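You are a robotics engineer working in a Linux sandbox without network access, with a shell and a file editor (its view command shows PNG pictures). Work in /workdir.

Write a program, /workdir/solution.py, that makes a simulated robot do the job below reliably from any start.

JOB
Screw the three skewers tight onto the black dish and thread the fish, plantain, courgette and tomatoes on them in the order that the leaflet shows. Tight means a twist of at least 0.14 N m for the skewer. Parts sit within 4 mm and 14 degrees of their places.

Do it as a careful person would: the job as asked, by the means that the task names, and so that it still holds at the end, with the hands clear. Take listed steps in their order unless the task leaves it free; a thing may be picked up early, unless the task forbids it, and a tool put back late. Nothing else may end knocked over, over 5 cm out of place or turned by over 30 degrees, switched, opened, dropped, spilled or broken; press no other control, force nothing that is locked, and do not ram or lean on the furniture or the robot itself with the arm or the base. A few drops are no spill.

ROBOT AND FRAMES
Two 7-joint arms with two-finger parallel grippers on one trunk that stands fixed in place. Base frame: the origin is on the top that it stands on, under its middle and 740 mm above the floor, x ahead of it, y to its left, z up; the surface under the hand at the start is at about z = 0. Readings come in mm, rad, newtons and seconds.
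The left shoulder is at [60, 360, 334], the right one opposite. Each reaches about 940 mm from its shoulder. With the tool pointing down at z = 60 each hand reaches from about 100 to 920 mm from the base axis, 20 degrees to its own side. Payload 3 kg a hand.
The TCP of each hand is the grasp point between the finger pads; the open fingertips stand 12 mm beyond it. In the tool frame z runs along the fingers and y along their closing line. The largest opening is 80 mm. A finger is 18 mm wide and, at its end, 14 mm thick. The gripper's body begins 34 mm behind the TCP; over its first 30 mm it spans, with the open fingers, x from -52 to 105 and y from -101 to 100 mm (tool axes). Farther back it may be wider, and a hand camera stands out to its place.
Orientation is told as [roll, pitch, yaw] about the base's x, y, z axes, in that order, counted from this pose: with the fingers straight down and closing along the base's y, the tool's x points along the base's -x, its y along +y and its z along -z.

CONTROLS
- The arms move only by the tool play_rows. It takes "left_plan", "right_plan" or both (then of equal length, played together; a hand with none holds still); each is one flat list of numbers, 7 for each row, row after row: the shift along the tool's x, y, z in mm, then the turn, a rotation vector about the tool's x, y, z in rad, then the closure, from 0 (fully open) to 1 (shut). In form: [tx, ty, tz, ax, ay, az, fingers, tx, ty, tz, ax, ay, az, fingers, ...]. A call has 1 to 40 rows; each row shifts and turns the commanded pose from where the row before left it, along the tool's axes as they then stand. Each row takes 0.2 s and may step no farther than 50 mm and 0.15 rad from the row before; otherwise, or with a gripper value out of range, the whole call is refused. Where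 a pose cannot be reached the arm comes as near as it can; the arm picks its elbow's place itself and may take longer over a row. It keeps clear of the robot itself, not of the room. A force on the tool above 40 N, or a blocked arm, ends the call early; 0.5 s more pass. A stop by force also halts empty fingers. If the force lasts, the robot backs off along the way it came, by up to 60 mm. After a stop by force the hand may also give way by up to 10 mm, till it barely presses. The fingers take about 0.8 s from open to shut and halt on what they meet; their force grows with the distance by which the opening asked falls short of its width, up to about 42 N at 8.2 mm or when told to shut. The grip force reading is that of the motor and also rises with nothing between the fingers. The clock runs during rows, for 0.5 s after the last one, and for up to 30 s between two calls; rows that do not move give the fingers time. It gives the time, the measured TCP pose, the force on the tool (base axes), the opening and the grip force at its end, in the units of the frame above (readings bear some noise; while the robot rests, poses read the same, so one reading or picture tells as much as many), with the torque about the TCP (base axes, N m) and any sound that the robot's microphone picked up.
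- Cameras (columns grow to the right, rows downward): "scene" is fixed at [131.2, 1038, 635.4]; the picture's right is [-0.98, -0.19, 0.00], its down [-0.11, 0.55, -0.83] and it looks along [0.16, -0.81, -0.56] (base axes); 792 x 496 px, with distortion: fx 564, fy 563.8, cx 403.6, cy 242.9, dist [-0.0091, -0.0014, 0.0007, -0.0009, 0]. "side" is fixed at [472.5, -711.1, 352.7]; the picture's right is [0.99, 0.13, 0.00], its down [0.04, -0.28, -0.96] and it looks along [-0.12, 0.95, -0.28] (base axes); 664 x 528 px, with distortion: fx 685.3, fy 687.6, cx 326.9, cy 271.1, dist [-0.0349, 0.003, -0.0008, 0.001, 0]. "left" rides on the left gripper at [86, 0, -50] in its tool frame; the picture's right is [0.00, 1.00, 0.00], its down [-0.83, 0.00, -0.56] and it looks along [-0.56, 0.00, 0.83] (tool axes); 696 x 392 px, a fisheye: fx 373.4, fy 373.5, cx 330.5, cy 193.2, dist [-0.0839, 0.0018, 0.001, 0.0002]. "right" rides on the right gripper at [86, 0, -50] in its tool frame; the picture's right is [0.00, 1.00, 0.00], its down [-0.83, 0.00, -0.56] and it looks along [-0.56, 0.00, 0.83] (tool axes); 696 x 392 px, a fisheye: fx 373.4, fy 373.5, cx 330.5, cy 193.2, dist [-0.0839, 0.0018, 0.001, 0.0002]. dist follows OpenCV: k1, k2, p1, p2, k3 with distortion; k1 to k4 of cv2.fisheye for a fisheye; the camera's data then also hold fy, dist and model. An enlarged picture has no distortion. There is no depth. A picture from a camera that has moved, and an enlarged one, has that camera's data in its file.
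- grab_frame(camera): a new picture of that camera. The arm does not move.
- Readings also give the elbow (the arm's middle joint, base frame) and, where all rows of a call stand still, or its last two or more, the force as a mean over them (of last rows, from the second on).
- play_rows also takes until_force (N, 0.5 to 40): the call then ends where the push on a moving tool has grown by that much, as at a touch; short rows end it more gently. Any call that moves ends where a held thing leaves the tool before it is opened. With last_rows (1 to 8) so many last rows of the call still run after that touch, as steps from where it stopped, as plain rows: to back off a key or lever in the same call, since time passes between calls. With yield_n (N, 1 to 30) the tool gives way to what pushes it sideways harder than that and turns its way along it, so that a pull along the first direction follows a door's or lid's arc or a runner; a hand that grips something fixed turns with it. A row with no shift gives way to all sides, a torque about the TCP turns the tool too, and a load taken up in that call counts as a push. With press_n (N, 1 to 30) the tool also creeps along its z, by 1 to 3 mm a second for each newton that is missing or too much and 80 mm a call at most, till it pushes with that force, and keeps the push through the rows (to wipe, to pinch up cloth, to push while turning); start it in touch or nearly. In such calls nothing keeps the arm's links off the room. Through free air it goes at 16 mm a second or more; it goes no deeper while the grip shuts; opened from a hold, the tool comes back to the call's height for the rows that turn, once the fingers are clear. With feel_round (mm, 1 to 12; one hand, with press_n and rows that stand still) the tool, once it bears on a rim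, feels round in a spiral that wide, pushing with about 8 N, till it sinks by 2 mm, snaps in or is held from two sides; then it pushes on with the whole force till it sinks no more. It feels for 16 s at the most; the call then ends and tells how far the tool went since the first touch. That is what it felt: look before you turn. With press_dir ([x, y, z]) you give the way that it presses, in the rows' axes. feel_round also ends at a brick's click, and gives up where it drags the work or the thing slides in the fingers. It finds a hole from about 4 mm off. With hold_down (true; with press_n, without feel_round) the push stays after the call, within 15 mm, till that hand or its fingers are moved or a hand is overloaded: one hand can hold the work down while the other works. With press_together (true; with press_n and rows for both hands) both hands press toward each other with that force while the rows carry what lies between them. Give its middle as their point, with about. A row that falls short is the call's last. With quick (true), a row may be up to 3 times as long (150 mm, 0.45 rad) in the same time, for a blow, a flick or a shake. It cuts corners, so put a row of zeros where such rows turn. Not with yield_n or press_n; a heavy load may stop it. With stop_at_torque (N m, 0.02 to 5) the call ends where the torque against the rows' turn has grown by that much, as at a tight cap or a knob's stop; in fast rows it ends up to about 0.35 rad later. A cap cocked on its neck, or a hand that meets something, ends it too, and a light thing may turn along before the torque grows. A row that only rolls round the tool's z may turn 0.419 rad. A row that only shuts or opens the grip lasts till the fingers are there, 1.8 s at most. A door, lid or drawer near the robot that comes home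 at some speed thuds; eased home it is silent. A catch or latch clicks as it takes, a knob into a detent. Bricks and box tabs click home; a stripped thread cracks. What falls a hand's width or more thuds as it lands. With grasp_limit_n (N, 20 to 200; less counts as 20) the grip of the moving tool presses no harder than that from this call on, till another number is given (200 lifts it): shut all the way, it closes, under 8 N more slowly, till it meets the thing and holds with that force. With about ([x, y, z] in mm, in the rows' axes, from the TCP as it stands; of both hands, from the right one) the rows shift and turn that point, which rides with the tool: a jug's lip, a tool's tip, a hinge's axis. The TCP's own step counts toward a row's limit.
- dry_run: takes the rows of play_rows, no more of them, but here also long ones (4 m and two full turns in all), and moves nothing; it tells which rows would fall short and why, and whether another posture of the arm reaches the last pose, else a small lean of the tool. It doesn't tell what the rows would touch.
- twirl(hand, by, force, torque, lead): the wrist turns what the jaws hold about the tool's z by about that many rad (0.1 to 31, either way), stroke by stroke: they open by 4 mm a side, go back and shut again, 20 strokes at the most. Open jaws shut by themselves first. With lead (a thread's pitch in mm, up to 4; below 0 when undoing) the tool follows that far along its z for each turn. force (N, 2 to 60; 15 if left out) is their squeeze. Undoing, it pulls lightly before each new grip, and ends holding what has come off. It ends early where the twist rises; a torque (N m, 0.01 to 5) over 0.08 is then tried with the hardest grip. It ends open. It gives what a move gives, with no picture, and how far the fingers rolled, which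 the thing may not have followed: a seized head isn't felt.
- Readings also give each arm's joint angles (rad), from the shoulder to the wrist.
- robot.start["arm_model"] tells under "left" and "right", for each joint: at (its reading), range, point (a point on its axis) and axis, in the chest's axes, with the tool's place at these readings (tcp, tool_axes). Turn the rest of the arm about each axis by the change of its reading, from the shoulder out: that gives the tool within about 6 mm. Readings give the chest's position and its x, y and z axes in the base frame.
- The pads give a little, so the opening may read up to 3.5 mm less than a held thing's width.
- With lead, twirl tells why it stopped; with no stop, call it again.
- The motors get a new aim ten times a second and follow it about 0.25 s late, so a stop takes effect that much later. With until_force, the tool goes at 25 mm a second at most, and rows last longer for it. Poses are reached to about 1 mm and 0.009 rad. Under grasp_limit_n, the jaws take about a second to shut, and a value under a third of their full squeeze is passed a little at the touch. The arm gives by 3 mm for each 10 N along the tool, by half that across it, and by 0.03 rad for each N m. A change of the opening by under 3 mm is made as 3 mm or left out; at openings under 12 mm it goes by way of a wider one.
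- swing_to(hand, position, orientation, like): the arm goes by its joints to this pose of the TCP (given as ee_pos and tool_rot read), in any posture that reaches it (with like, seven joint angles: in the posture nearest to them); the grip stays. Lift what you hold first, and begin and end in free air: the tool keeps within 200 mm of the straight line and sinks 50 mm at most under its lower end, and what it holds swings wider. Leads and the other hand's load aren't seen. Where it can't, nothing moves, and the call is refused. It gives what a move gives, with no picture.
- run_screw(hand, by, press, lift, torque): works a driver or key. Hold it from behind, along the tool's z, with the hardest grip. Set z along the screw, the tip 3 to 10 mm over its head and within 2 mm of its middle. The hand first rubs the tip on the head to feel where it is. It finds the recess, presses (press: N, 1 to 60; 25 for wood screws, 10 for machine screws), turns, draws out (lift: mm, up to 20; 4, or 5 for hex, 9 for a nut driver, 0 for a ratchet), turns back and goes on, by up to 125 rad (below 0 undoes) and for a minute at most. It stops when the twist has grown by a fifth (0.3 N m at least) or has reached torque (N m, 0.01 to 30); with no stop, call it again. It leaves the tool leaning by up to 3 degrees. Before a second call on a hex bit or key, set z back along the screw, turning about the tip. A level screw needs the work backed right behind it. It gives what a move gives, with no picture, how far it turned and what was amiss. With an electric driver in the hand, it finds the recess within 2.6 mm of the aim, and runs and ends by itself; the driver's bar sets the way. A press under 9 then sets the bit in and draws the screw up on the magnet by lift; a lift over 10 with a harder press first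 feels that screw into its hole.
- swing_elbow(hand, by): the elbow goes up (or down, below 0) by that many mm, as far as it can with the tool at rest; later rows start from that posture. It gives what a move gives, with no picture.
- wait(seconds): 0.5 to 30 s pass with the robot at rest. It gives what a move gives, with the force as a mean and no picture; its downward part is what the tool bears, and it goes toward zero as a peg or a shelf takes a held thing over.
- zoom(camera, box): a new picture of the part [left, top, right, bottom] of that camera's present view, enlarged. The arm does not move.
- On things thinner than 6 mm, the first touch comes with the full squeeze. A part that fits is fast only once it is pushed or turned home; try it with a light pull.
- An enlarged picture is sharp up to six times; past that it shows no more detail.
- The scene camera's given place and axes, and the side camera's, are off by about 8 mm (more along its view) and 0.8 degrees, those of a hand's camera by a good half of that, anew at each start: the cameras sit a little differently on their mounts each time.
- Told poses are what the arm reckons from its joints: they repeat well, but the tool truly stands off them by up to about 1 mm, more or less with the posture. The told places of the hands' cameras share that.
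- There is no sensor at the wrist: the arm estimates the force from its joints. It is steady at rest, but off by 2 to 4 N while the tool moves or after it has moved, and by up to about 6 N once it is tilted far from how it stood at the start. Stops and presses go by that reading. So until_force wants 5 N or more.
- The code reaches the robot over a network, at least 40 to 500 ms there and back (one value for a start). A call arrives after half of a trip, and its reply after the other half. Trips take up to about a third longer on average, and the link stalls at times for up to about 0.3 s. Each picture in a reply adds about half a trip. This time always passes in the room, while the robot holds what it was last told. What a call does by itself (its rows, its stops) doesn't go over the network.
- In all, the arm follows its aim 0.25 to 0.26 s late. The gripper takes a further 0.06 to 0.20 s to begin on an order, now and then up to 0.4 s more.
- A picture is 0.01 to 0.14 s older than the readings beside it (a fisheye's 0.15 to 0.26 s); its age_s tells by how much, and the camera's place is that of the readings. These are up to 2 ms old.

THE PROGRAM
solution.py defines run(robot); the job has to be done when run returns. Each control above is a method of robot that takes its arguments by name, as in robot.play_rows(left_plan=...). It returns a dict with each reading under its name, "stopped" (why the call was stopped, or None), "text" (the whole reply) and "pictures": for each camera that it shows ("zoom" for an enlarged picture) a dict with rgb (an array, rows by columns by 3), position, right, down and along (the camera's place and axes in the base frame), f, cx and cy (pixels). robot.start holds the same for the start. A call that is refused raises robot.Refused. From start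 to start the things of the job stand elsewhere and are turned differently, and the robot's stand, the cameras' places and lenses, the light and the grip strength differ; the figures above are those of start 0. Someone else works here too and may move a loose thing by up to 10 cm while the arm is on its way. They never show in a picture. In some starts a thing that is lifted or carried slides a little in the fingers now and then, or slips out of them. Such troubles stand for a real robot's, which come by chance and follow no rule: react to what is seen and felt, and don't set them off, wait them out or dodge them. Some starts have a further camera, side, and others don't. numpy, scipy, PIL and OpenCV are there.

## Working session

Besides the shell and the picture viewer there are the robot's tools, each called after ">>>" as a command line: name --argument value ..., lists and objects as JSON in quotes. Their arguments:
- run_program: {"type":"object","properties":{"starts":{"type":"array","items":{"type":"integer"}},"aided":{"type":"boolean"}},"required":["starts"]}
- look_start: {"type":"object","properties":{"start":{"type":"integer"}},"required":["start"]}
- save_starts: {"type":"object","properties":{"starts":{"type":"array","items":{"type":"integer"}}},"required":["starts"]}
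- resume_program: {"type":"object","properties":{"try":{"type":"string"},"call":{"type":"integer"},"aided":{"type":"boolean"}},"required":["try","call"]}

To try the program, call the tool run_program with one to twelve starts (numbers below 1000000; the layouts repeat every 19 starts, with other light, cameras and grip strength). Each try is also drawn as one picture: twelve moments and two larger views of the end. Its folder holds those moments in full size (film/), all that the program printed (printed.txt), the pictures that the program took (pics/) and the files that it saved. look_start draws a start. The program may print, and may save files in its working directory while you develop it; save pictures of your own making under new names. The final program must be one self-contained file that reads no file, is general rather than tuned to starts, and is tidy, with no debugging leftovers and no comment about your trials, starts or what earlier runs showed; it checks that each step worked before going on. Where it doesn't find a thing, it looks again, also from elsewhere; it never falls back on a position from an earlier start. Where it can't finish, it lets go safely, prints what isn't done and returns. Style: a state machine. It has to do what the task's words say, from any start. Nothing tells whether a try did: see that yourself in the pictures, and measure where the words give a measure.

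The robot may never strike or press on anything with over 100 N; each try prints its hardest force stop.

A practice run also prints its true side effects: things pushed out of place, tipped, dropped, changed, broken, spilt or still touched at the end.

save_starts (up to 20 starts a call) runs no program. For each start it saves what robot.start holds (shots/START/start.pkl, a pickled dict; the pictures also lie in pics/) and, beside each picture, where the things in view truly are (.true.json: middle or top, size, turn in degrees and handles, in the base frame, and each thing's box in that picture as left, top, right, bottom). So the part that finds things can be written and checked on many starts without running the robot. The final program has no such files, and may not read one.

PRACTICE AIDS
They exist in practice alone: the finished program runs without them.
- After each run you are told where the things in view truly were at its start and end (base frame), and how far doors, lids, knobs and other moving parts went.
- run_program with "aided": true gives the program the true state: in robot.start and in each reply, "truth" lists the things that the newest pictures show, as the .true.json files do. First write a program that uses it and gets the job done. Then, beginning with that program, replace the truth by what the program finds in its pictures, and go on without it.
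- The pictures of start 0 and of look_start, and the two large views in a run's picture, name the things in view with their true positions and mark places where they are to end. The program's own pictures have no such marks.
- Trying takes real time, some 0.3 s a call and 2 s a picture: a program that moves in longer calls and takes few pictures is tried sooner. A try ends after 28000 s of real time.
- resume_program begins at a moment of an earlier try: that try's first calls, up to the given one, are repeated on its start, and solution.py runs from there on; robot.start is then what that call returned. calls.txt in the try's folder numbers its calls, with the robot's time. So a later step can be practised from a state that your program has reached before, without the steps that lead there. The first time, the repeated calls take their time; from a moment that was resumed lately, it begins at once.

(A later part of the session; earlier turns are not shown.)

```bash
cd /workdir; cat src/g_plan.py
```

```text
from f_scene import *

CRUISE = 235.0
CRUISE_GAP = 15.0
STROKE = 3 * np.pi / TEETH  # a tooth and a half: a nut that follows the fingers looks most unlike before
LEANS = np.radians([0, 15, 30, 45, 55, -15, -30, -45, -60, -75, 65, 75, 87])
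LYING_LEANS = np.radians([45, 60, 75, 87, 110, 130, -50, -70, -87, -110, -130])
YAWS = np.arange(24) * np.pi / 12
SWING_GAP = 20.0
HAND_BALLS = np.r_[
    balls([(0, y, 4) for y in (-40, 40)], 16),
    balls([(0, y, -43) for y in (-9, 9)], 41),
    balls([(0, y, -57) for y in np.linspace(-75, 75, 5)], 26),
    balls((68, 0, -71), 27),
    balls([(0, 0, z) for z in np.linspace(-130, -210, 4)], 44),
]


def robot_bounds(parked):
    """The room round the trunk and a parked arm that the robot keeps the other arm out of, as balls."""
    _, _, points, axes = parked.joints.forward(parked.joints.posture(*parked.parking[0]))
    shoulder = points[0]
    return np.r_[
        balls([(60, side * 360, 101) for side in (1, -1)], 114),
        column(-28, 0, 150, 52),
        balls([(-25, 0, z) for z in range(180, 800, 30)], 18),
        balls(np.linspace(shoulder - 154 * UP, shoulder, 5), 68),
        balls(np.linspace(shoulder, points[2], 10), 80),
        balls(np.linspace(shoulder - 79 * axes[1], shoulder + 79 * axes[1], 5), 80),
    ]


def apart(some, others):
    """The least distance between two sets of balls."""
    return (distance.cdist(some[:, :3], others[:, :3]) - some[:, 3:] - others[:, 3]).min()


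def hand_balls(p, R):
    return np.c_[HAND_BALLS[:, :3] @ R.T + p, HAND_BALLS[:, 3]]


def body_gap(arm, posture):
    """How far the hand, the wrist and the forearm keep from those bounds, and the hand from its own shoulder."""
    p, R, points, _ = arm.joints.forward(posture)
    hand = hand_balls(p, R)
    links = np.r_[balls(np.linspace(points[6], points[5], 3), 45), balls(np.linspace(points[5], points[3], 8), 76)]
    shoulder = balls(np.linspace(points[0] - 154 * UP, points[0] - 14 * UP, 5), 83)
    return min(apart(np.r_[hand, links], arm.bounds), apart(hand, shoulder))


def clearance(obstacles, p, R, boxes):
    """How far the boxes of a hand at this pose keep from the obstacles, up to 25 mm."""
    local = (obstacles[:, :3] - p) @ R
    slack = obstacles[:, 3:] + 25
    near = ((local > boxes[:, 0].min(axis=0) - slack) & (local < boxes[:, 1].max(axis=0) + slack)).all(axis=1)
    outside = np.maximum(np.maximum(boxes[:, 0] - local[near, None], local[near, None] - boxes[:, 1]), 0)
    return (np.linalg.norm(outside, axis=2) - obstacles[near, 3:]).min(initial=25)


def gap(obstacles, p, R, boxes):
    """The clearance with the table counted in, whose height is known best."""
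    return min(clearance(obstacles, p, R, boxes), 2 * (corners(boxes) @ R[2] + p[2]).min())


def arm_gap(arm, obstacles, posture):
    """How far the forearm and the wrist keep from the obstacles."""
    _, _, points, axes = arm.joints.forward(posture)
    elbow, wrist = points[3], points[5]
    housing = wrist - 78 * arm.outward * axes[5]  # the forearm holds the wrist from one side
    links = np.r_[balls(np.linspace(elbow, wrist, 4)[1:], 75), balls(np.linspace(elbow, housing, 6)[2:], 62)]
    others = obstacles[len(ROBOT_COLUMNS) :]
    return apart(links, others) if len(others) else np.inf


def around(obstacles, point, radius):
    """The robot's columns and the other obstacles near a point of the table."""
    near = np.linalg.norm(obstacles[:, :2] - point[:2], axis=1) - obstacles[:, 3] < radius
    near[: len(ROBOT_COLUMNS)] = True
    return obstacles[near]


def cruise(held):
    """The height at which a hand, with what it holds, passes over the skewers."""
    return CRUISE + 95 * (held is not None and held.kind is SKEWER)


class Descent:
    """A hand's way down: from the top straight down to where it is ready, and on to its end."""

    def __init__(self, arm, p, R, opening, back=45 * UP, held=None, drawback=0.0, stroke=0.0, margin=2.5):
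        self.arm, self.p, self.R, self.opening = arm, p, R, opening
        self.held, self.drawback, self.margin = held, drawback, margin
        self.turned = turn("z", -stroke) @ R
        self.ready = p + back
        self.top = np.r_[self.ready[:2], cruise(held)]

    def possible(self, obstacles):
        """Whether the whole way is within reach and free."""
        joints, boxes = self.arm.joints, hand_boxes(self.opening)
        posture = joints.posture(self.top, self.R)
        if posture is None or body_gap(self.arm, posture) < SWING_GAP + 3:
            return False
        for p, R in [(p, self.R) for p in (*np.linspace(self.top, self.ready, 3), self.p)] + [(self.p, self.turned)]:
            posture = joints.solve(p, R, posture)
            if posture is None or arm_gap(self.arm, obstacles, posture) < 5 or body_gap(self.arm, posture) < -6:
                return False
        way = np.r_[np.linspace(self.p, self.ready, 6), np.linspace(self.ready, self.top, 12)[1:]]
        gaps = [gap(obstacles, p, self.R, boxes) for p in way]
        return min(*gaps, gap(obstacles, self.p, self.turned, boxes)) >= self.margin and gaps[-1] > CRUISE_GAP

    def cost(self, obstacles):
        """Low for an upright hand with room round it, a relaxed wrist and a middling reach."""
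        boxes = hand_boxes(self.opening)
        from_robot = apart(hand_balls(self.p, self.R), self.arm.bounds)
        room = gap(obstacles, self.p, self.R, boxes) if from_robot > -6 else 0
        if room < self.margin:
            return np.inf
        lowest = self.p[2] + (corners(boxes) @ self.R[2]).min()
        beside = clearance(obstacles[obstacles[:, 2] + obstacles[:, 3] > lowest], self.p, self.R, boxes)
        out = self.p - 210 * self.R[:, 2] - self.arm.joints.shoulder
        twist = np.arccos(np.clip(-unit(out[:2]) @ unit(self.R[:2, 0] + 1e-6), -1, 1))
        lean = np.arccos(np.clip(-self.R[2, 2], -1, 1))
        cramped = 0.2 * max(0, 12 - beside) + 0.1 * max(0, 5 - room, 15 - from_robot) + max(0, 1 - from_robot)
        return cramped + 1.5 * lean + 0.1 * twist + abs(np.linalg.norm(out) - 450) / 400 + self.drawback


def usable(descents, obstacles):
    """Those of the descents that are possible, the best first."""
    descents = list(descents)
    if descents:
        obstacles = around(obstacles, descents[0].p, 400)
        nearby = around(obstacles, descents[0].p, 230)
        costs = [descent.cost(nearby) for descent in descents]
        yield from (descents[i] for i in np.argsort(costs) if costs[i] < np.inf and descents[i].possible(obstacles))


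def free(arm, obstacles, posture, boxes):
    p, R = arm.joints.forward(posture)[:2]
    clear_of_robot = body_gap(arm, posture) >= min(SWING_GAP, body_gap(arm, arm.read("joint angles")) - 1)
    return clear_of_robot and gap(obstacles, p, R, boxes) > CRUISE_GAP - 3 and arm_gap(arm, obstacles, posture) > 0


def routes(arm, obstacles, goal, boxes):
    """The postures on each free way to the goal: straight there, or drawn in so as not to sweep wide."""
    start = arm.read("joint angles")
    drawn_in = [np.r_[a, DRAWN_IN, b] for a, b in np.linspace(start, goal, 3)[:, [0, 6]]]
    for stops in ([goal], [drawn_in[1], goal], [drawn_in[0], goal], [drawn_in[2], goal], [*drawn_in[::2], goal]):
        way = np.vstack([np.linspace(a, b, 9)[1:] for a, b in zip([start, *stops], stops)])[::-1]
        if all(free(arm, obstacles, q, boxes) for q in way):
            yield stops


def viewpoint(target, R, shift=0.0):
    """The TCP's place from which the camera looks at the target, or by the shift beside it."""
    sight = R @ CAMERA_SIGHT
    p = target - R @ CAMERA + shift * R[:, 1]
    return p + sight * (CRUISE - p[2]) / sight[2]


def look_poses(arm, obstacles, target, earlier, wish=None):
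    """Poses for a look at the target, from the best down; each differs from the earlier sights."""
    here, options = arm.aim, []
    for yaw, lean in itertools.product(YAWS[::2], np.radians([34, 17, 0, 50, 62])):
        R = hand_axes(yaw, lean)
        p, sight = viewpoint(target, R), R @ CAMERA_SIGHT
        novelty = min([np.arccos(min(1, sight @ other)) for other in earlier], default=1)
        offsets = obstacles[:, :3] - target
        in_line = (offsets @ -sight > 40) & (np.linalg.norm(np.cross(offsets, sight), axis=1) < obstacles[:, 3] + 22)
        cost = np.linalg.norm(p - here[0]) / 400 + np.linalg.norm(rotvec(here[1].T @ R)) / 3
        cost += 2 * in_line.any() + 5 * max(0, 0.55 - novelty) + (0 if earlier else 8 * (1 + sight[2]))
        cost += 0 if wish is None else 4 * (sight @ wish)
        options += [(cost, p, R)] * int(novelty > 0.2)
    for _, p, R in sorted(options, key=lambda option: option[0]):
        yield p, R


def taking(arm, thing, axes, p, R, **options):
    """The descent that takes a thing, and the thing as the tool's frame will have it."""
    held = Thing(thing.kind, (thing.centre - p) @ R, R.T @ axes)
    descent = Descent(arm, p, R, held.opening(), held=held, **options)
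    descent.drawback += 2 * sum(abs(line @ R[:, 1]) > 0.98 for line in thing.missed)
    return descent


def grasps(arm, thing):
    """Ways to take a skewer by its rod, or a piece of food across its hole or else by its ends."""
    kind = thing.kind
    if kind is SKEWER and thing.lies():
        for spin, lean in itertools.product(YAWS, LYING_LEANS):
            R = thing.axes @ hand_axes(spin, lean)
            for far, lift in itertools.product((16, 26, 36, 48, 60, 80), (3, 5.5, 8)) if R[2, 2] < -0.6 else []:
                p = thing.centre + far * thing.axes[:, 2] - lift * R[:, 2]
                yield taking(arm, thing, thing.axes, p, R, back=-45 * R[:, 2], drawback=lift / 5 + abs(far - 36) / 60)
        return
    if kind is SKEWER:
        p = thing.centre + GRIP_HEIGHT * thing.axes[:, 2]
        for spin, lean in itertools.product(YAWS, LEANS[:5]):
            yield taking(arm, thing, thing.axes, p, thing.axes @ hand_axes(spin, lean), back=45 * thing.axes[:, 2])
        return
    hands = [(hand_axes(spin, lean), kind is FISH and i % 6 > 0) for i, spin in enumerate(YAWS) for lean in LEANS]
    hands += [(turn("x", np.pi / 2) @ hand_axes(0, lean), True) for lean in YAWS]
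    for axes, (hand, awkward) in itertools.product((thing.axes, thing.axes @ turn("y", np.pi)), hands):
        R = axes @ hand
        if axes[2, 2] > -0.5 and R[2, 2] < -0.55 and R[2, 0] > -0.3 and abs(R[2, 1]) < 0.62:
            up = unit(UP - R[2, 1] * R[:, 1])
            best, highest = (0, 8) if kind is TOMATO else (6, (kind.body @ axes.T @ up).max() + 3)
            for lift in np.arange(best / 2, highest, 2 if kind is TOMATO else 3):
                drawback = lift / 30 + max(0, lift - best - 3) / 4 + awkward
                yield taking(arm, thing, axes, thing.centre + lift * up, R, back=-45 * R[:, 2], drawback=drawback)


def fingertip_grasps(arm, thing):
    """Ways to take a piece of food with the fingers' very ends, where there is no room for more."""
    kind = thing.kind
    axes = thing.axes if thing.axes[2, 2] > -0.5 else thing.axes @ turn("y", np.pi)
    level = axes if axes[2, 2] > 0.9 else turn("z", np.arctan2(*axes[1::-1, 2]))
    places = [(0, 0, 6), (-5, 0, 6), (0, 0, 9.5), (-5, 0, 9.5), (-9, 0, 9.5)][: {SKEWER: 0, TOMATO: 4}.get(kind)]
    for spin, lean, roll in itertools.product(YAWS, np.radians([0, 20, 40, 45, 48, 51, 55]), np.radians([0, 10, -10])):
        R = level @ hand_axes(spin, lean, roll)
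        for place in places:
            drawback = np.linalg.norm(place) / 10 + 4 * abs(roll) + 2 * (kind is FISH) * abs(np.sin(2 * spin))
            yield taking(arm, thing, axes, thing.centre - R @ place, R, back=-45 * R[:, 2], drawback=drawback, margin=1)


def carrying(arm, held, centre, axes, **options):
    """The descent that brings what the hand holds to this pose."""
    R = axes @ held.axes.T
    return Descent(arm, centre - R @ held.centre, R, held.opening(), held=held, **options)


def deliveries(arm, held, dish, post):
    """The descents that bring what the hand holds onto a stud or a skewer, turned as the leaflet shows."""
    kind = held.kind
    square = abs(held.axes[1, 2]) < 0.1 and (kind is not FISH or abs(held.axes[1]).max() > 0.99)
    secure = kind is not TOMATO or held.centre[2] < 7
    if not (square and secure and -0.3 < np.arctan2(held.axes[0, 2], -held.axes[2, 2]) < 1.05):
        return []
    spins = {FISH: [0], PLANTAIN: np.arange(5) * 0.4 * np.pi}.get(kind, YAWS)
    poses = [dish.axes @ turn("z", spin) for spin in spins]
    if kind is SKEWER:
        return [carrying(arm, held, dish.stud(post.index, NUT_TOP), axes, back=22 * UP) for axes in poses]
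    depth = 29 - held.centre @ held.axes[:, 2]
    back = (depth + kind.height / 2 + 12) * UP
    return [carrying(arm, held, dish.stud(post.index, TIP - depth), axes, back=back) for axes in poses]


def free_spots(scene, obstacles):
    """Places on the bare table with room for a hand, the roomiest and most central first, off hemmed-in things."""
    taken = ~scene.bare
    for i, j in np.round((obstacles[:, :2] - FLOOR[0, 0]) / CELL).astype(int):
        if 0 <= i < taken.shape[0] and 0 <= j < taken.shape[1]:
            taken[i, j] = True
    room = ndimage.distance_transform_edt(~taken) * CELL
    worth = np.minimum(room, 70) - np.linalg.norm((FLOOR - [380, 0]) * [1.5, 1], axis=2) / 12
    worth[room < 36] = -np.inf
    hemmed_in = [thing.centre for thing in scene.loose if thing.failures >= 3]
    for point in hemmed_in + [scene.dish.stud(post.index, 0) for post in scene.posts]:
        worth -= 50 * (np.linalg.norm(FLOOR - point[:2], axis=2) < 150)
    spots = []
    while len(spots) < 8 and np.isfinite(worth.max()):
        spots.append(FLOOR[np.unravel_index(worth.argmax(), worth.shape)])
        worth[np.linalg.norm(FLOOR - spots[-1], axis=2) < 90] = -np.inf
    return spots


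def upright(held):
    """The poses in which a held thing stands, or will fall upright, each with its drawback."""
    tilts = {SKEWER: [0], TOMATO: [0, 0.2, -0.2]}.get(held.kind, [0, 0.25, -0.25, 0.5, -0.5])
    return [(held.axes.T @ turn("y", t) @ held.axes, 3 * abs(t)) for t in tilts if abs(held.axes[1, 2]) < 0.2]


def set_downs(arm, held, spot, poses):
    """The descents that put the held thing on a spot, in one of these poses but turned any way round."""
    for yaw, (pose, drawback), spare in itertools.product(YAWS[::2], poses, (0.5, 3.5)):
        axes = turn("z", yaw) @ pose
        centre = np.r_[spot, Thing(held.kind, 0 * UP, axes).depth() + spare]
        yield carrying(arm, held, centre, axes, drawback=drawback + spare)


def rod_grasps(arm, dish, post):
    """Ways to take a skewer on its stud with the hand upright, so that the wrist can spin it."""
    return [Descent(arm, dish.stud(post.index, NUT_TOP + GRIP_HEIGHT + 3), hand_axes(yaw), 40) for yaw in YAWS]


def nut_grasps(arm, dish, post):
    """Ways to grip a nut and turn it, with the hand leaning so that the rod passes beside the camera."""
    for yaw, roll in itertools.product(dish.numbers[2] + YAWS, np.radians([7, -7])):
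        R = hand_axes(yaw, np.radians(40), roll)
        yield Descent(arm, dish.stud(post.index, NUT_TOP + 0.5), R, 40, 25 * UP, stroke=STROKE)


def top_piece_grasps(arm, dish, post):
    """Ways to grip the piece that was threaded last and turn it straight, at once or a part of the way."""
    kind, centre = post.recipe[post.threaded], dish.stud(post.index, post.level(post.threaded + 1) - 6)
    hands = np.radians([(40, 8), (40, -8), (50, 0), (60, 0), (75, 0)])
    strokes = {np.clip(post.askew, -most, most) for most in (0.8, 0.25)}
    for spin, (lean, roll), stroke, short in itertools.product(np.arange(48) * np.pi / 24, hands, strokes, (0, 7)):
        R = hand_axes(dish.numbers[2] + spin, lean, roll)
        held = Thing(kind, short * UP, R.T @ turn("z", post.askew) @ dish.axes)
        on_corners = (kind is FISH) * abs(np.sin(2 * (spin - post.askew)))
        drawback = 3 * abs(post.askew - stroke) + 3 * abs(roll) + 2 * on_corners + short / 10
        back = 25 * UP if roll else -45 * R[:, 2]
        yield Descent(arm, centre - short * R[:, 2], R, held.breadth() + 9, back, held, drawback, stroke, margin=1)
```

```bash
cd /workdir; sed -n 1,370p src/h_job.py
```

```text
from g_plan import *

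# The leaflet's three skewers, from the one farthest from the dish's tab, each from the bottom up.
RECIPES = (
    (PLANTAIN, FISH, COURGETTE, TOMATO),
    (COURGETTE, TOMATO, PLANTAIN, FISH),
    (FISH, COURGETTE, TOMATO, PLANTAIN),
)
MOST_TROUBLES = 14
NUT_GRIP = 32  # N; from 12 N on, the fingers slip round the nut only at a twist above 0.14 N m
THREAD_ANGLE = 19.6  # a little more than the thread's three turns
MOST_ASKEW = np.radians(9)
SURVEY_POSES = ((480, 403, 42), (480, 420, 12), (160, 420, 12), (160, 403, 42))  # y, x, lean
CALIBRATION_POSES = (  # yaw from the arm's own direction, lean, sideways shift
    (0, 34, 130),
    (0, 34, -130),
    (0, 5, 0),
    (90, 15, 0),
    (150, 5, 0),
    (-90, 15, 0),
    (-150, 5, 0),
    (60, 45, 0),
    (-60, 45, 0),
    (0, 55, 0),
    (0, 45, 70),
)


class Job:
    """The state machine. Each state does one step, checks it and gives the next state."""

    def __init__(self, robot):
        self.robot = robot
        self.arms = [Arm(robot, "left"), Arm(robot, "right")]
        for arm, other in (self.arms, self.arms[::-1]):
            arm.bounds = robot_bounds(other)
        self.scene = Scene(RECIPES)
        self.post = self.thing = self.held = self.grasp = self.descent = None
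        self.goal, self.barred = np.zeros(3), []  # where the hand went last, and where it then struck something
        self.lifted = False
        self.surveys = self.troubles = self.misses = 0

    def run(self, state):
        while state:
            try:
                state = state()
            except (Trouble, self.robot.Refused, np.linalg.LinAlgError, cv2.error) as trouble:
                print(f"{state.__name__}: {trouble}")
                self.troubles += 1
                if "passed its limit" in str(trouble):
                    self.barred.append(self.goal)
                    self.troubles += MOST_TROUBLES / 2
                state = self.recover if self.troubles < MOST_TROUBLES + 6 else self.report

    # Getting about

    def use(self, arm):
        """Makes this the working arm, with the other one out of its way."""
        for other in self.arms:
            if other is not arm:
                self.park(other)
        self.arm = arm

    def arm_near(self, point):
        return self.arms[int(point[1] < 0)]

    def park(self, arm):
        if not arm.parked:
            self.arm = arm
            if not any(self.go(*pose) for pose in arm.parking):
                raise Trouble(f"the {arm.side} arm has no way aside")
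            arm.parked = True

    def go(self, p, R):
        """Brings the working hand to a pose in free air; False where there is no way."""
        arm, boxes = self.arm, hand_boxes(80)
        goal = arm.joints.posture(p, R)
        if goal is None or any(np.linalg.norm(p - place) < 80 for place in self.barred):
            return False
        self.goal = p
        if self.held:
            load = self.held.balls()[:, :3]
            boxes = np.r_[boxes, [[load.min(axis=0) - 5, load.max(axis=0) + 5]]]
        arm.rise(cruise(self.held))
        for stops in routes(arm, self.scene.obstacles(self.held and self.thing), goal, boxes):
            if all(arm.swing(*arm.joints.forward(q)[:2], q) for q in stops[:-1]):
                return arm.swing(p, R, goal)
        return False

    def begin(self, descents):
        """Brings a hand to the top of the first of these descents that it can get to."""
        tried = []
        for descent in (descent for descent in descents if tried.count(descent.arm) < 8):
            arm = descent.arm
            self.use(arm)
            if not self.held:
                arm.open(descent.opening)
            if self.go(descent.top, descent.R) and arm.can_pass([descent.ready, descent.p]):
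                self.descent = descent
                return True
            tried.append(arm)
        return False

    def with_either_arm(self, descents, without):
        """The usable descents of the working arm, and then those of the other."""
        for arm in sorted(self.arms, key=lambda arm: arm is not self.arm):
            yield from usable(descents(arm), self.scene.obstacles(without))

    def lower(self, below=0.0, step=4, force=8):
        """Goes to the end of the descent, or so far below; gives by how much something stopped the hand."""
        descent = self.descent
        end = descent.p - below * UP
        stopped = self.arm.feel(end, descent.R, step, until_force=force)
        return np.linalg.norm(self.arm.pose()[0] - end) if stopped else 0.0

    def withdraw(self):
        """Goes back up the way that the hand came down."""
        arm, descent = self.arm, self.descent
        if descent and arm.aim[0][2] < descent.ready[2] - 2:
            way = unit(descent.ready - descent.p)
            arm.move(arm.aim[0] + way * (descent.ready[2] - arm.aim[0][2]) / way[2], arm.aim[1], 12)
        self.descent = None
        arm.rise(cruise(self.held))

    def release(self, opening):
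        self.arm.open(opening)
        self.held = None
        self.withdraw()

    def holds(self, held):
        """Whether the fingers have such a thing; a soft one may lie between them with next to no force."""
        arm, breadth = self.arm, held.breadth()
        if held.kind in SOFT and arm.read("gripper_force") < 0.8 and arm.read("opening") < breadth + 3.3:
            view, (p, R) = arm.picture(), arm.pose()
            return view.masks[held.kind.seed][view.circle(p + R @ held.centre, 17)].mean() > 0.08
        return arm.read("gripper_force") > 0.7 and 0.7 * breadth - 1 < arm.read("opening") < breadth + 7

    def held_pose(self):
        p, R = self.arm.pose()
        return p + R @ self.held.centre, R @ self.held.axes

    def look(self, target, earlier, wish=None):
        """A wide view of the target, along another sight than the earlier ones."""
        for p, R in look_poses(self.arm, around(self.scene.obstacles(), target, 250), target, earlier, wish):
            if self.go(p, R):
                earlier.append(R @ CAMERA_SIGHT)
                return self.arm.picture()
        raise Trouble("there is no place to look from")

    def check_dish(self, view):
        """Measures the dish anew; False where it is not as it was, and had to be looked for."""
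        scene, swell = self.scene, self.arm.swell
        hiding = [post.balls(scene.dish) for post in scene.posts]
        if self.held:
            hiding.append(Thing(self.held.kind, *self.held_pose()).balls())
        dish, quality = scene.dish.refitted([view.without(hiding)], swell, 10)
        if quality > 0.4 and dish.near(scene.dish):
            scene.dish = dish
            return True
        self.withdraw()
        self.troubles += 0.5
        sights, views = [], []
        for _ in range(4):
            views.append(self.look(dish.stud(1, 15), sights))
            dish, quality = (scene.find_dish(views, swell) or dish).refitted(views, swell, 10)
            if quality > 0.5 and len(views) > 1:
                scene.dish = dish
                return False
        raise Trouble("the dish is not to be seen")

    # States: getting to know the table

    def start(self):
        """Lifts the hands and draws them back from the wall."""
        for arm in self.arms:
            p, R = arm.aim
            arm.feel(np.array([min(p[0], 520), p[1], max(p[2], 400)]), R, 35)
        return self.survey

    def survey(self):
        """Maps the table and lists the things on it, from somewhere else each time."""
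        if self.troubles >= MOST_TROUBLES:
            return self.finish
        scene, views = self.scene, {}
        aside = (0, 1, -1)[self.surveys % 3]
        self.surveys += 1
        self.thing = None
        for arm in sorted(self.arms, key=lambda arm: arm is not self.arm):
            self.use(arm)
            arm.open(80)
            poses = [([x, arm.outward * y + 90 * aside, 430.0], np.radians(lean)) for y, x, lean in SURVEY_POSES]
            views[arm] = [arm.picture() for p, lean in poses if self.go(np.array(p), hand_axes(0.3 * aside, lean))]
        every = [view for some in views.values() for view in some]
        scene.map_table(every)
        dish = scene.find_dish(every)
        if dish is None:
            raise Trouble("the dish is not to be seen")
        if all(arm.mount.any() for arm in self.arms) and not dish.near(scene.dish):
            self.use(self.arm_near(dish.stud(1, 0)))
            self.check_dish(self.look(scene.dish.stud(1, 15), []))
        else:
            scene.dish = dish
        for arm in sorted(self.arms, key=lambda arm: arm is not self.arm):
            if not arm.mount.any():
                self.calibrate(arm, views[arm])
        scene.map_table(every)
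        scene.find_things(every)
        return self.choose

    def calibrate(self, arm, surveyed):
        """Measures how a hand's camera sits on its mount, from the dish's outline in many views."""
        self.use(arm)
        dish, views = self.scene.dish, []
        target = dish.stud(1, 15)
        ahead = np.arctan2(*(target - arm.joints.shoulder)[1::-1])
        for yaw, lean, shift in CALIBRATION_POSES:
            R = hand_axes(ahead + np.radians(yaw), np.radians(lean))
            if len(views) < 6 and self.go(viewpoint(target, R, shift), R):
                views.append(arm.picture())
        near = [view for view in surveyed if np.linalg.norm((view.eye - target)[:2]) < 330]
        outlines = dish.outlines(views + near, 28)

        def misfit(x):
            for outline in outlines:
                outline.view.place(x[3:9])
            return np.concatenate([Dish(*x[:3]).misfit(outline, x[9]) for outline in outlines])

        if len(outlines) < 4:
            raise Trouble("too few views show the dish")
        spread = [10, 10, 0.1, 3, 3, 3, 0.005, 0.005, 0.005, 0.3]
        either_way = [np.r_[dish.numbers + [0, 0, half_turn], np.zeros(6), -0.6] for half_turn in (0, np.pi)]
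        x = max((fit(misfit, start, spread) for start in either_way), key=lambda x: agreement(misfit(x)))
        if agreement(misfit(x)) < 0.55:
            raise Trouble("the views of the dish do not agree")
        self.scene.dish, arm.mount, arm.swell = Dish(*x[:3]), x[3:9], x[9]
        for view in surveyed:
            view.place(arm.mount)

    def choose(self):
        """Picks the next step: first the skewers, then the food layer by layer."""
        posts = self.scene.posts
        layer = min(post.threaded for post in posts)
        self.thing, self.lifted, self.misses = None, False, 0
        self.post = self.next_post()
        if layer == len(RECIPES[0]) or self.troubles >= MOST_TROUBLES:
            return self.finish
        if not any(post.has_skewer for post in posts):
            for thing in filter(self.cornered, self.scene.loose):
                self.use(self.arm_near(thing.centre))
                return self.move_aside(thing)
        if self.post is None:
            wanted = [(post, post.recipe[layer]) for post in posts if post.threaded == layer]
        elif self.post.has_skewer:
            return self.tighten if self.post.screwed else self.screw
        else:
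            wanted = [(self.post, SKEWER)]
        things = [(post, thing) for post, kind in wanted for thing in self.scene.loose if thing.kind is kind]
        if not things:
            print(f"choose: no loose {wanted[0][1].name} is to be seen")
            self.troubles += 1
            return self.doubt(*wanted[0])
        arm, self.post, self.thing = min(((arm, *pair) for arm in self.arms for pair in things), key=self.effort)
        self.use(arm)
        return self.locate

    def cornered(self, thing):
        """Whether the finished skewers would bar the way to a piece that has not been tried yet."""
        scene = self.scene
        studs = [scene.dish.stud(post.index, 0) for post in scene.posts]
        if thing.kind is SKEWER or thing.failures or distance.cdist(studs, [thing.centre]).min() > 230:
            return False
        obstacles = np.vstack([scene.furniture, scene.dish.balls(), *(column(*stud[:2], 145, 21) for stud in studs)])
        piece = Thing(thing.kind, [*thing.centre[:2], scene.ground(thing.centre) + thing.kind.height / 2], np.eye(3))
        return not any(any(usable(grasps(arm, piece), obstacles)) for arm in self.arms)

    def move_aside(self, thing):
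        self.post, self.thing = None, thing
        thing.failures += 0.5
        return self.locate

    def doubt(self, post, kind):
        """Has a post inspected for a thing that may or may not be on it."""
        self.post, self.thing = post, Thing(kind, self.scene.dish.stud(post.index, NUT_TOP))
        self.scene.loose.append(self.thing)
        self.use(self.arm_near(self.thing.centre))
        return self.inspect

    def next_post(self):
        """The post to work on, in an order that leaves a way to every nut; if it can be, the middle one first."""
        posts = [post for post in self.scene.posts if not post.tight]
        posts.sort(key=lambda post: (not post.has_skewer, post.index != 1))
        if len(posts) > 1 and not posts[0].has_skewer:
            for order in itertools.permutations(posts):
                if all(self.nut_in_reach(post, order[:i]) for i, post in enumerate(order)):
                    return order[0]
        return posts[0] if posts else None

    def nut_in_reach(self, post, standing):
        dish = self.scene.dish
        skewers = [Thing(SKEWER, dish.stud(other.index, NUT_TOP)).balls() for other in standing]
        obstacles = np.vstack([self.scene.obstacles(post), *skewers])
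        return any(any(usable(nut_grasps(arm, dish, post), obstacles)) for arm in self.arms)

    def effort(self, option):
        arm, post, thing = option
        places = np.array([thing.centre, self.scene.dish.stud(post.index, 0)])
        reach = np.linalg.norm((places - arm.joints.shoulder)[:, :2], axis=1)
        strain = np.maximum(350 - reach, 0) / 150 + np.maximum(reach - 620, 0) / 60
        in_the_way = np.linalg.norm(thing.centre - self.scene.dish.stud(1, 0)) < 140
        return strain.sum() + 0.5 * (arm is not self.arm) + thing.failures - 2 * in_the_way

    # States: fetching a thing

    def locate(self):
        if self.troubles >= MOST_TROUBLES:
            return self.finish
        self.measure(self.thing)
        return self.pick

    def measure(self, thing):
        """Finds a loose thing's pose by looking at it from two or more sides."""
        glimpses, sights, wish = [], [], None
        self.arm.open(80)
        for _ in range(6):
            wide, before = self.look(thing.centre, sights, wish), thing.centre
            place = self.scene.follow(wide).get(thing, thing.centre)
            if thing.centre is not before:
                glimpses = []
            glimpse = self.scene.glimpse(self.arm.enlarged(wide, place, 45), thing, place, 12)
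            glimpses += [glimpse] * int(glimpse.found)
            if len(sights) > len(glimpses) + 2:
                break
            if len(glimpses) < 2:
                continue
            centre, axes, quality = self.scene.resting_pose(glimpses)
            if quality < 0.55:
                glimpses = glimpses[-1:]
                continue
            turned = skin_sides([g.view for g in glimpses], centre, axes) if thing.kind is FISH else [axes]
            thing.centre, thing.axes = centre, turned[0]
            if len(turned) == 1 or len(glimpses) > 3:
                return
            wish = unit(sum(-axes[:, 1] * [1, 1, 0] for axes in turned[:2]) + 0.01 * turned[0][:, 1] * [-1, -1, 0])
        self.scene.unconfirmed.append(thing)
        raise Trouble(f"the {thing.kind.name} is not where it was")

    def to_post(self, arm, held):
        """The usable descents that bring a held thing onto its post; one that is only moved aside has no post."""
        descents = deliveries(arm, held, self.scene.dish, self.post) if self.post else []
        return usable(descents, self.scene.obstacles(self.post, self.thing))

    def to_stand(self, arm, held):
        """Those that stand it upright on the bare table, where it can be taken anew."""
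        return self.to_table(arm, held, upright(held))

    def to_table(self, arm, held, poses=None):
        """Those that put it on the bare table, as it lay unless poses are given."""
        obstacles = self.scene.obstacles(self.thing)
        for spot in free_spots(self.scene, obstacles):
            yield from usable(set_downs(arm, held, spot, [(self.thing.axes, 0)] if poses is None else poses), obstacles)

    def good_grasps(self):
        """The usable grasps from which the thing can be brought to its post, then those that lead to a new grip."""
        obstacles, verdicts = self.scene.obstacles(self.thing), {}
        arms = sorted(self.arms, key=lambda arm: arm is not self.arm)
        onward = (self.to_post, self.to_stand, self.to_table)
        for manner, goals in ((grasps, onward), (fingertip_grasps, onward[1:])):
            passes = {arm: list(itertools.tee(usable(manner(arm, self.thing), obstacles), 3)) for arm in arms}
            for ways, arm in itertools.product(goals, arms):
```

```bash
cd /workdir; sed -n 371,710p src/h_job.py
```

```text
                for grasp in passes[arm].pop():
                    held = grasp.held
                    shape = held.axes if held.kind is FISH else held.axes[:, 2]
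                    key = ways, arm, tuple(shape.round(1).ravel()), held.centre.round(-1).sum()
                    if key not in verdicts:
                        verdicts[key] = any(ways(arm, held))
                    if verdicts[key]:
                        yield grasp

    def pick(self):
        """Takes the thing, after a last look from close by."""
        thing = self.thing
        if not self.begin(self.good_grasps()):
            return self.make_room
        arm, grasp = self.arm, self.descent
        arm.move(grasp.ready, grasp.R)
        centre, quality = thing.centre, 1.0
        if thing.kind is not SKEWER or thing.axes[2, 2] > 0.999:
            glimpse = self.scene.glimpse(arm.picture(), thing, thing.centre, 9)
            centre, _, quality = adjusted([glimpse], thing.centre, thing.axes, 3 * np.eye(3)[:2])
        if quality < 0.4 or np.linalg.norm(centre - thing.centre) > 4:
            self.withdraw()
            thing.failures += 0.5
            self.troubles += 0.25
            return self.locate
        shift = (centre - thing.centre) / 2
        thing.centre, grasp.p = thing.centre + shift, grasp.p + shift
        if self.lower(step=5) > 3:
            return self.miss
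        arm.grip(grasp.held)
        if not self.holds(grasp.held):
            return self.miss
        if thing.kind is SKEWER and not thing.lies() and self.scene.boards[0].covers(thing.centre):
            self.scene.pegs.append(balls([*thing.centre[:2], PEG_TOP - 4], 4))
        self.grasp, self.held, self.lifted = grasp, grasp.held, True
        self.held.centre += (grasp.p - arm.pose()[0]) @ grasp.R * [1, 0, 1]
        self.withdraw()
        return self.carry

    def miss(self):
        """Backs off from a grasp that failed, so as to try another."""
        print(f"pick: the fingers did not get the {self.thing.kind.name}")
        self.thing.missed.append(self.descent.R[:, 1])
        self.thing.failures += 0.5
        self.troubles += 0.5
        self.release(self.descent.opening)
        return self.locate

    def make_room(self):
        """Where the hand has no way to a thing or a post: measures the things round it, then moves one aside."""
        goal = self.thing or self.post
        near = self.scene.neighbours(goal.balls() if self.thing else goal.balls(self.scene.dish))
        unmeasured = [thing for thing in near if thing.axes is None]
        for thing in unmeasured:
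            self.measure(thing)
        if unmeasured:
            return self.pick if self.thing else self.choose
        print(f"make_room: there is no way to the {self.thing.kind.name if self.thing else 'skewer'}")
        goal.failures += 3
        self.troubles += 0.5
        if not near or goal.failures < 6:
            return self.choose
        return self.move_aside(min(near, key=lambda thing: thing.failures))

    def carry(self):
        """Brings the held thing over its post, or sets it down where this grip will not do."""
        self.check_hold()
        return self.align if self.begin(self.to_post(self.arm, self.held)) else self.set_down

    def check_hold(self):
        if not self.holds(self.held):
            raise Trouble(f"the {self.held.kind.name} has slipped out of the fingers")

    def slide(self):
        """How far the held piece shows to have slid in the fingers, across the camera's sight."""
        wide, (centre, axes), R = self.arm.picture(), self.held_pose(), self.arm.pose()[1]
        across = unit(np.cross(centre - wide.eye, R[:, 1]))
        found = adjusted([Glimpse(wide, self.held.kind, centre, 14)], centre, axes, [4 * across, R[:, 1]])[0]
        return (found - centre) @ across

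    def find_nut(self, wide):
        """Measures where the held skewer's nut hangs; its rod may have slid down or turned in the fingers."""
        (centre, axes), (p, R), held = self.held_pose(), self.arm.pose(), self.held
        glimpse = Glimpse(self.arm.enlarged(wide, centre, 45), SKEWER, centre, 18)
        aside = [4 * np.cross(R[:, 1], axes[:, 2]), R[:, 1]]
        found, _, quality = adjusted([glimpse], centre, axes, [*aside, 4 * axes[:, 2]])
        if (centre - found) @ axes[:, 2] < 3:
            found, _, quality = adjusted([glimpse], centre, axes, aside)
        if quality > 0.6:
            found = (found - p) @ R
            angle = np.arctan2(*found[::2]) - np.arctan2(*held.centre[::2])
            held.centre, held.axes = found, turn("y", angle * (abs(angle) > 0.045)) @ held.axes

    def align(self):
        """Measures the dish and the held thing, and brings the two into line."""
        arm = self.arm
        for _ in range(4):
            wide = arm.picture()
            self.check_hold()
            if not self.check_dish(wide):
                return self.carry
            self.scene.follow(wide, self.thing)
            if self.held.kind is SKEWER:
                self.find_nut(wide)
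            p, R = arm.aim
            options = deliveries(arm, self.held, self.scene.dish, self.post)
            descent = max(options, key=lambda option: np.trace(option.R @ R.T), default=None)
            if descent is None or not descent.possible(self.scene.obstacles(self.post, self.thing)):
                self.withdraw()
                self.troubles += 0.5
                return self.carry
            self.descent = descent
            if np.linalg.norm((descent.ready - p)[:2]) > 15:
                arm.rise(descent.top[2])
                arm.move(descent.top, descent.R)
            arm.move(descent.ready, descent.R, 25)
            if np.linalg.norm(descent.ready - p) < 5:
                return self.seat if self.held.kind is SKEWER else self.thread
        raise Trouble(f"the {self.held.kind.name} does not come into line")

    def set_down(self):
        """Puts the held thing on the table or, failing that, back where it was taken."""
        self.withdraw()
        self.check_hold()
        if not any(self.begin(ways(self.arm, self.held)) for ways in (self.to_stand, self.to_table)):
            self.thing.missed.append(self.grasp.R[:, 1])
            self.thing.failures += 1
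            if not self.begin([self.grasp]):
                raise Trouble(f"there is no room for the {self.held.kind.name}")
        descent = self.descent
        self.arm.move(descent.ready, descent.R)
        self.lower(below=8 if self.held.kind is SKEWER else 2, step=2, force=6)
        if "blocked" in (self.arm.reading["stopped"] or ""):
            self.scene.bare &= np.linalg.norm(FLOOR - descent.p[:2], axis=2) > 60
            raise Trouble("the arm is blocked short of the table")
        self.thing.centre, self.thing.axes = self.held_pose()[0], None
        self.troubles += 0.25
        self.release(descent.opening + 10)
        return self.choose

    # States: fitting a thing

    def seat(self):
        """Sets the skewer's nut over the stud."""
        arm, highest = self.arm, NUT_TOP + 8
        self.lower(below=1, step=2, force=6)
        if self.held_pose()[0][2] > highest:
            felt = arm.feel(*arm.aim, press_n=6, feel_round=4, press_dir=(-UP @ arm.aim[1]).tolist())
            highest += 6 * ("held from two sides" in (felt or ""))
        self.check_hold()
        if self.held_pose()[0][2] > highest:
            raise Trouble("the nut does not go over the stud")
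        self.scene.put_on(self.post, self.thing)
        self.held = self.thing = None
        if arm.aim[1][2, 2] > -0.998:
            self.release(40)
        return self.screw

    def screw(self):
        """Spins the skewer down its thread till it stops."""
        if not self.descent:
            if not self.reach_post(rod_grasps):
                return self.make_room
            if not 2.5 < self.arm.shut(200) < 12:
                raise Trouble("the fingers did not get the skewer")
        left, stopped = THREAD_ANGLE, None
        while left > 1 and not stopped:
            rolled, stopped = self.arm.twirl(left)
            left -= max(rolled, 3)
        if stopped and not ("too hard" in stopped or "twist" in stopped):
            raise Trouble(stopped)
        self.post.screwed = True
        self.release(26)
        return self.tighten

    def reach_post(self, ways):
        """Brings open fingers round the post's skewer or its top piece; False where there is no way."""
        scene, post = self.scene, self.post
        if not self.begin(self.with_either_arm(lambda arm: ways(arm, scene.dish, post), self.thing or post)):
            return False
        arm, descent, before = self.arm, self.descent, scene.dish.stud(post.index, 0)
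        if not self.check_dish(arm.picture()):
            return self.reach_post(ways)
        shift = scene.dish.stud(post.index, 0) - before
        descent.p = descent.p + shift
        arm.move(descent.top + shift, descent.R)
        if self.lower(step=6) > 3:
            raise Trouble("something stopped the hand short of the skewer")
        return True

    def tighten(self):
        """Turns the nut, stroke by stroke, till its teeth show that it stands while the firm grip slips round it."""
        if not self.reach_post(nut_grasps):
            return self.make_room
        arm, post, teeth = self.arm, self.post, []
        (p, R), nut = arm.aim, self.scene.dish.stud(post.index, NUT_TOP)
        for stroke in range(7):
            if not 18 < arm.shut(NUT_GRIP) < 31 or arm.read("gripper_force") < 12:
                raise Trouble("the fingers did not get the nut")
            arm.move(p, self.descent.turned, 20)
            arm.open(34)
            arm.move(p, R)
            if stroke:
                teeth.append(knurl(arm.enlarged(arm.picture(), nut, 22), nut))
            post.tight = len(teeth) > 1 and np.cos(teeth[-1] - teeth[-2]).mean() > 0.4
            if post.tight:
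                break
        self.withdraw()
        post.screwed = post.tight
        self.troubles += 2 * (not post.tight)
        return self.choose

    def mouth(self):
        """The place of the lower end of the held piece's hole."""
        centre, axes = self.held_pose()
        return centre - self.held.kind.height / 2 * axes[:, 2]

    def thread(self):
        """Lowers the piece over the skewer's tip, feeling round for its hole if need be, and lets it slide down."""
        arm, kind, R = self.arm, self.held.kind, self.descent.R
        above = self.scene.dish.stud(self.post.index, TIP + 8)
        aside = [3.5 * turn("z", np.radians(way)) @ np.cross(UP, R[:, 1]) for way in (0, 180, 60, 240, 120, 300)]
        before = self.slide() if kind is TOMATO else 0.0
        for offset in [0 * UP, *aside]:
            for _ in range(3):
                shift = above + offset - self.mouth()
                if np.linalg.norm(shift) > 0.7:
                    arm.nudge(shift)
            start = arm.aim[0]
            stopped = arm.feel(start - 19 * UP, R, 1.2, until_force=6)
            if self.mouth()[2] < TIP - 4:
                break
            arm.rise(start[2])
        else:
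            print(f"thread: the {kind.name} does not go over the tip")
            return self.set_down
        self.check_hold()
        if kind is TOMATO and abs(self.slide() - before) > 2.5:
            print("thread: the tip has pushed the tomato aside")
            return self.set_down
        if not stopped:
            arm.feel(np.r_[start[:2], self.descent.p[2]], R, 3, until_force=6)
        self.release(self.descent.opening)
        return self.inspect

    def inspect(self):
        """Looks whether the thing has come to rest where it belongs."""
        post, kind, dish = self.post, self.thing.kind, self.scene.dish
        height = NUT_TOP + 3 if kind is SKEWER else post.level(post.threaded) + kind.height / 2
        place, sights = dish.stud(post.index, height), []
        wide = self.arm.picture()
        for looks in range(3):
            if looks or not wide.sample(wide.open, place + ring(16, 0)).all():
                wide = self.look(place, sights)
            close = self.arm.enlarged(wide, place, 45)
            post.askew = askew(close, kind, place, dish.axes) if kind.corners else 0.0
            glimpse = self.scene.glimpse(close, self.thing, place, 14)
            centre, _, quality = adjusted([glimpse], place, turn("z", post.askew) @ dish.axes, np.diag([1, 1, 8]))
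            if quality > (0.5 if kind is SKEWER else 0.3) and np.linalg.norm(centre - place) < 8:
                if kind is FISH:
                    post.askew += self.find_skin(close, np.r_[centre[:2], height])
                if abs(post.askew) > MOST_ASKEW and self.misses < 6:
                    return self.straighten
                post.crooked += [kind.name] * int(abs(post.askew) > np.radians(14))
                self.scene.put_on(post, self.thing)
                return self.choose
        print(f"inspect: the {kind.name} is not on its post")
        self.troubles += 0.25
        return self.survey

    def find_skin(self, view, centre):
        """The angle from the side on which the threaded fish should have its skin to the side that has it."""
        views, sights = [view], [unit(centre - view.eye)]
        for angle in np.radians([0, 90, -90, 180]):
            axes = turn("z", self.post.askew + angle) @ self.scene.dish.axes
            showing = sum(skin_showing(view, centre, axes) for view in views)
            for _ in range(2):
                if -0.1 < showing < 0.03:
                    views.append(self.arm.enlarged(self.look(centre, sights, -axes[:, 1]), centre, 45))
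                    showing += skin_showing(views[-1], centre, axes)
            if showing > -0.05:
                return angle
        return 0.0

    def straighten(self):
        """Turns a piece on its skewer till it faces as the leaflet shows."""
        self.misses += 1
        if self.reach_post(top_piece_grasps):
            arm, (p, R), axis = self.arm, self.arm.aim, self.scene.dish.stud(self.post.index, 0)
            arm.grip(self.descent.held)
            arm.move(axis + self.descent.turned @ R.T @ (p - axis), self.descent.turned, 12)
            arm.open(self.descent.opening)
            arm.move(p, R)
            self.withdraw()
        return self.inspect

    # States: mishaps and the end

    def recover(self):
        """Backs off, and goes on with what the hand still holds or else takes stock."""
        arm = self.arm
        arm.call("wait", seconds=0.5)
        if self.thing:
            self.thing.failures += 1
        if self.held and self.holds(self.held):
            self.withdraw()
            self.misses += 1
            return self.carry if self.misses % 3 and self.troubles < MOST_TROUBLES else self.set_down
        self.release(max(arm.read("opening") + 8 * (self.held is not None or arm.read("gripper_force") > 1), 30))
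        post, lifted, self.lifted = self.post, self.lifted, False
        if post and post.has_skewer and not post.tight:
            post.has_skewer = post.screwed = False
            return self.doubt(post, SKEWER)
        return self.inspect if lifted and self.thing and post else self.survey

    def finish(self):
        for arm in sorted(self.arms, key=lambda arm: arm is not self.arm):
            self.park(arm)
        return self.report

    def report(self):
        for post in self.scene.posts:
            missing = [kind.name for kind in post.recipe[post.threaded :]]
            if not post.tight:
                print(f"Not done: skewer {post.index + 1} is not screwed tight.")
            if missing:
                print(f"Not done: skewer {post.index + 1} lacks {', '.join(missing)}.")
            for name in post.crooked:
                print(f"Not done: the {name} on skewer {post.index + 1} is not turned as the leaflet shows.")


def run(robot):
    job = Job(robot)
    job.run(job.start)
```

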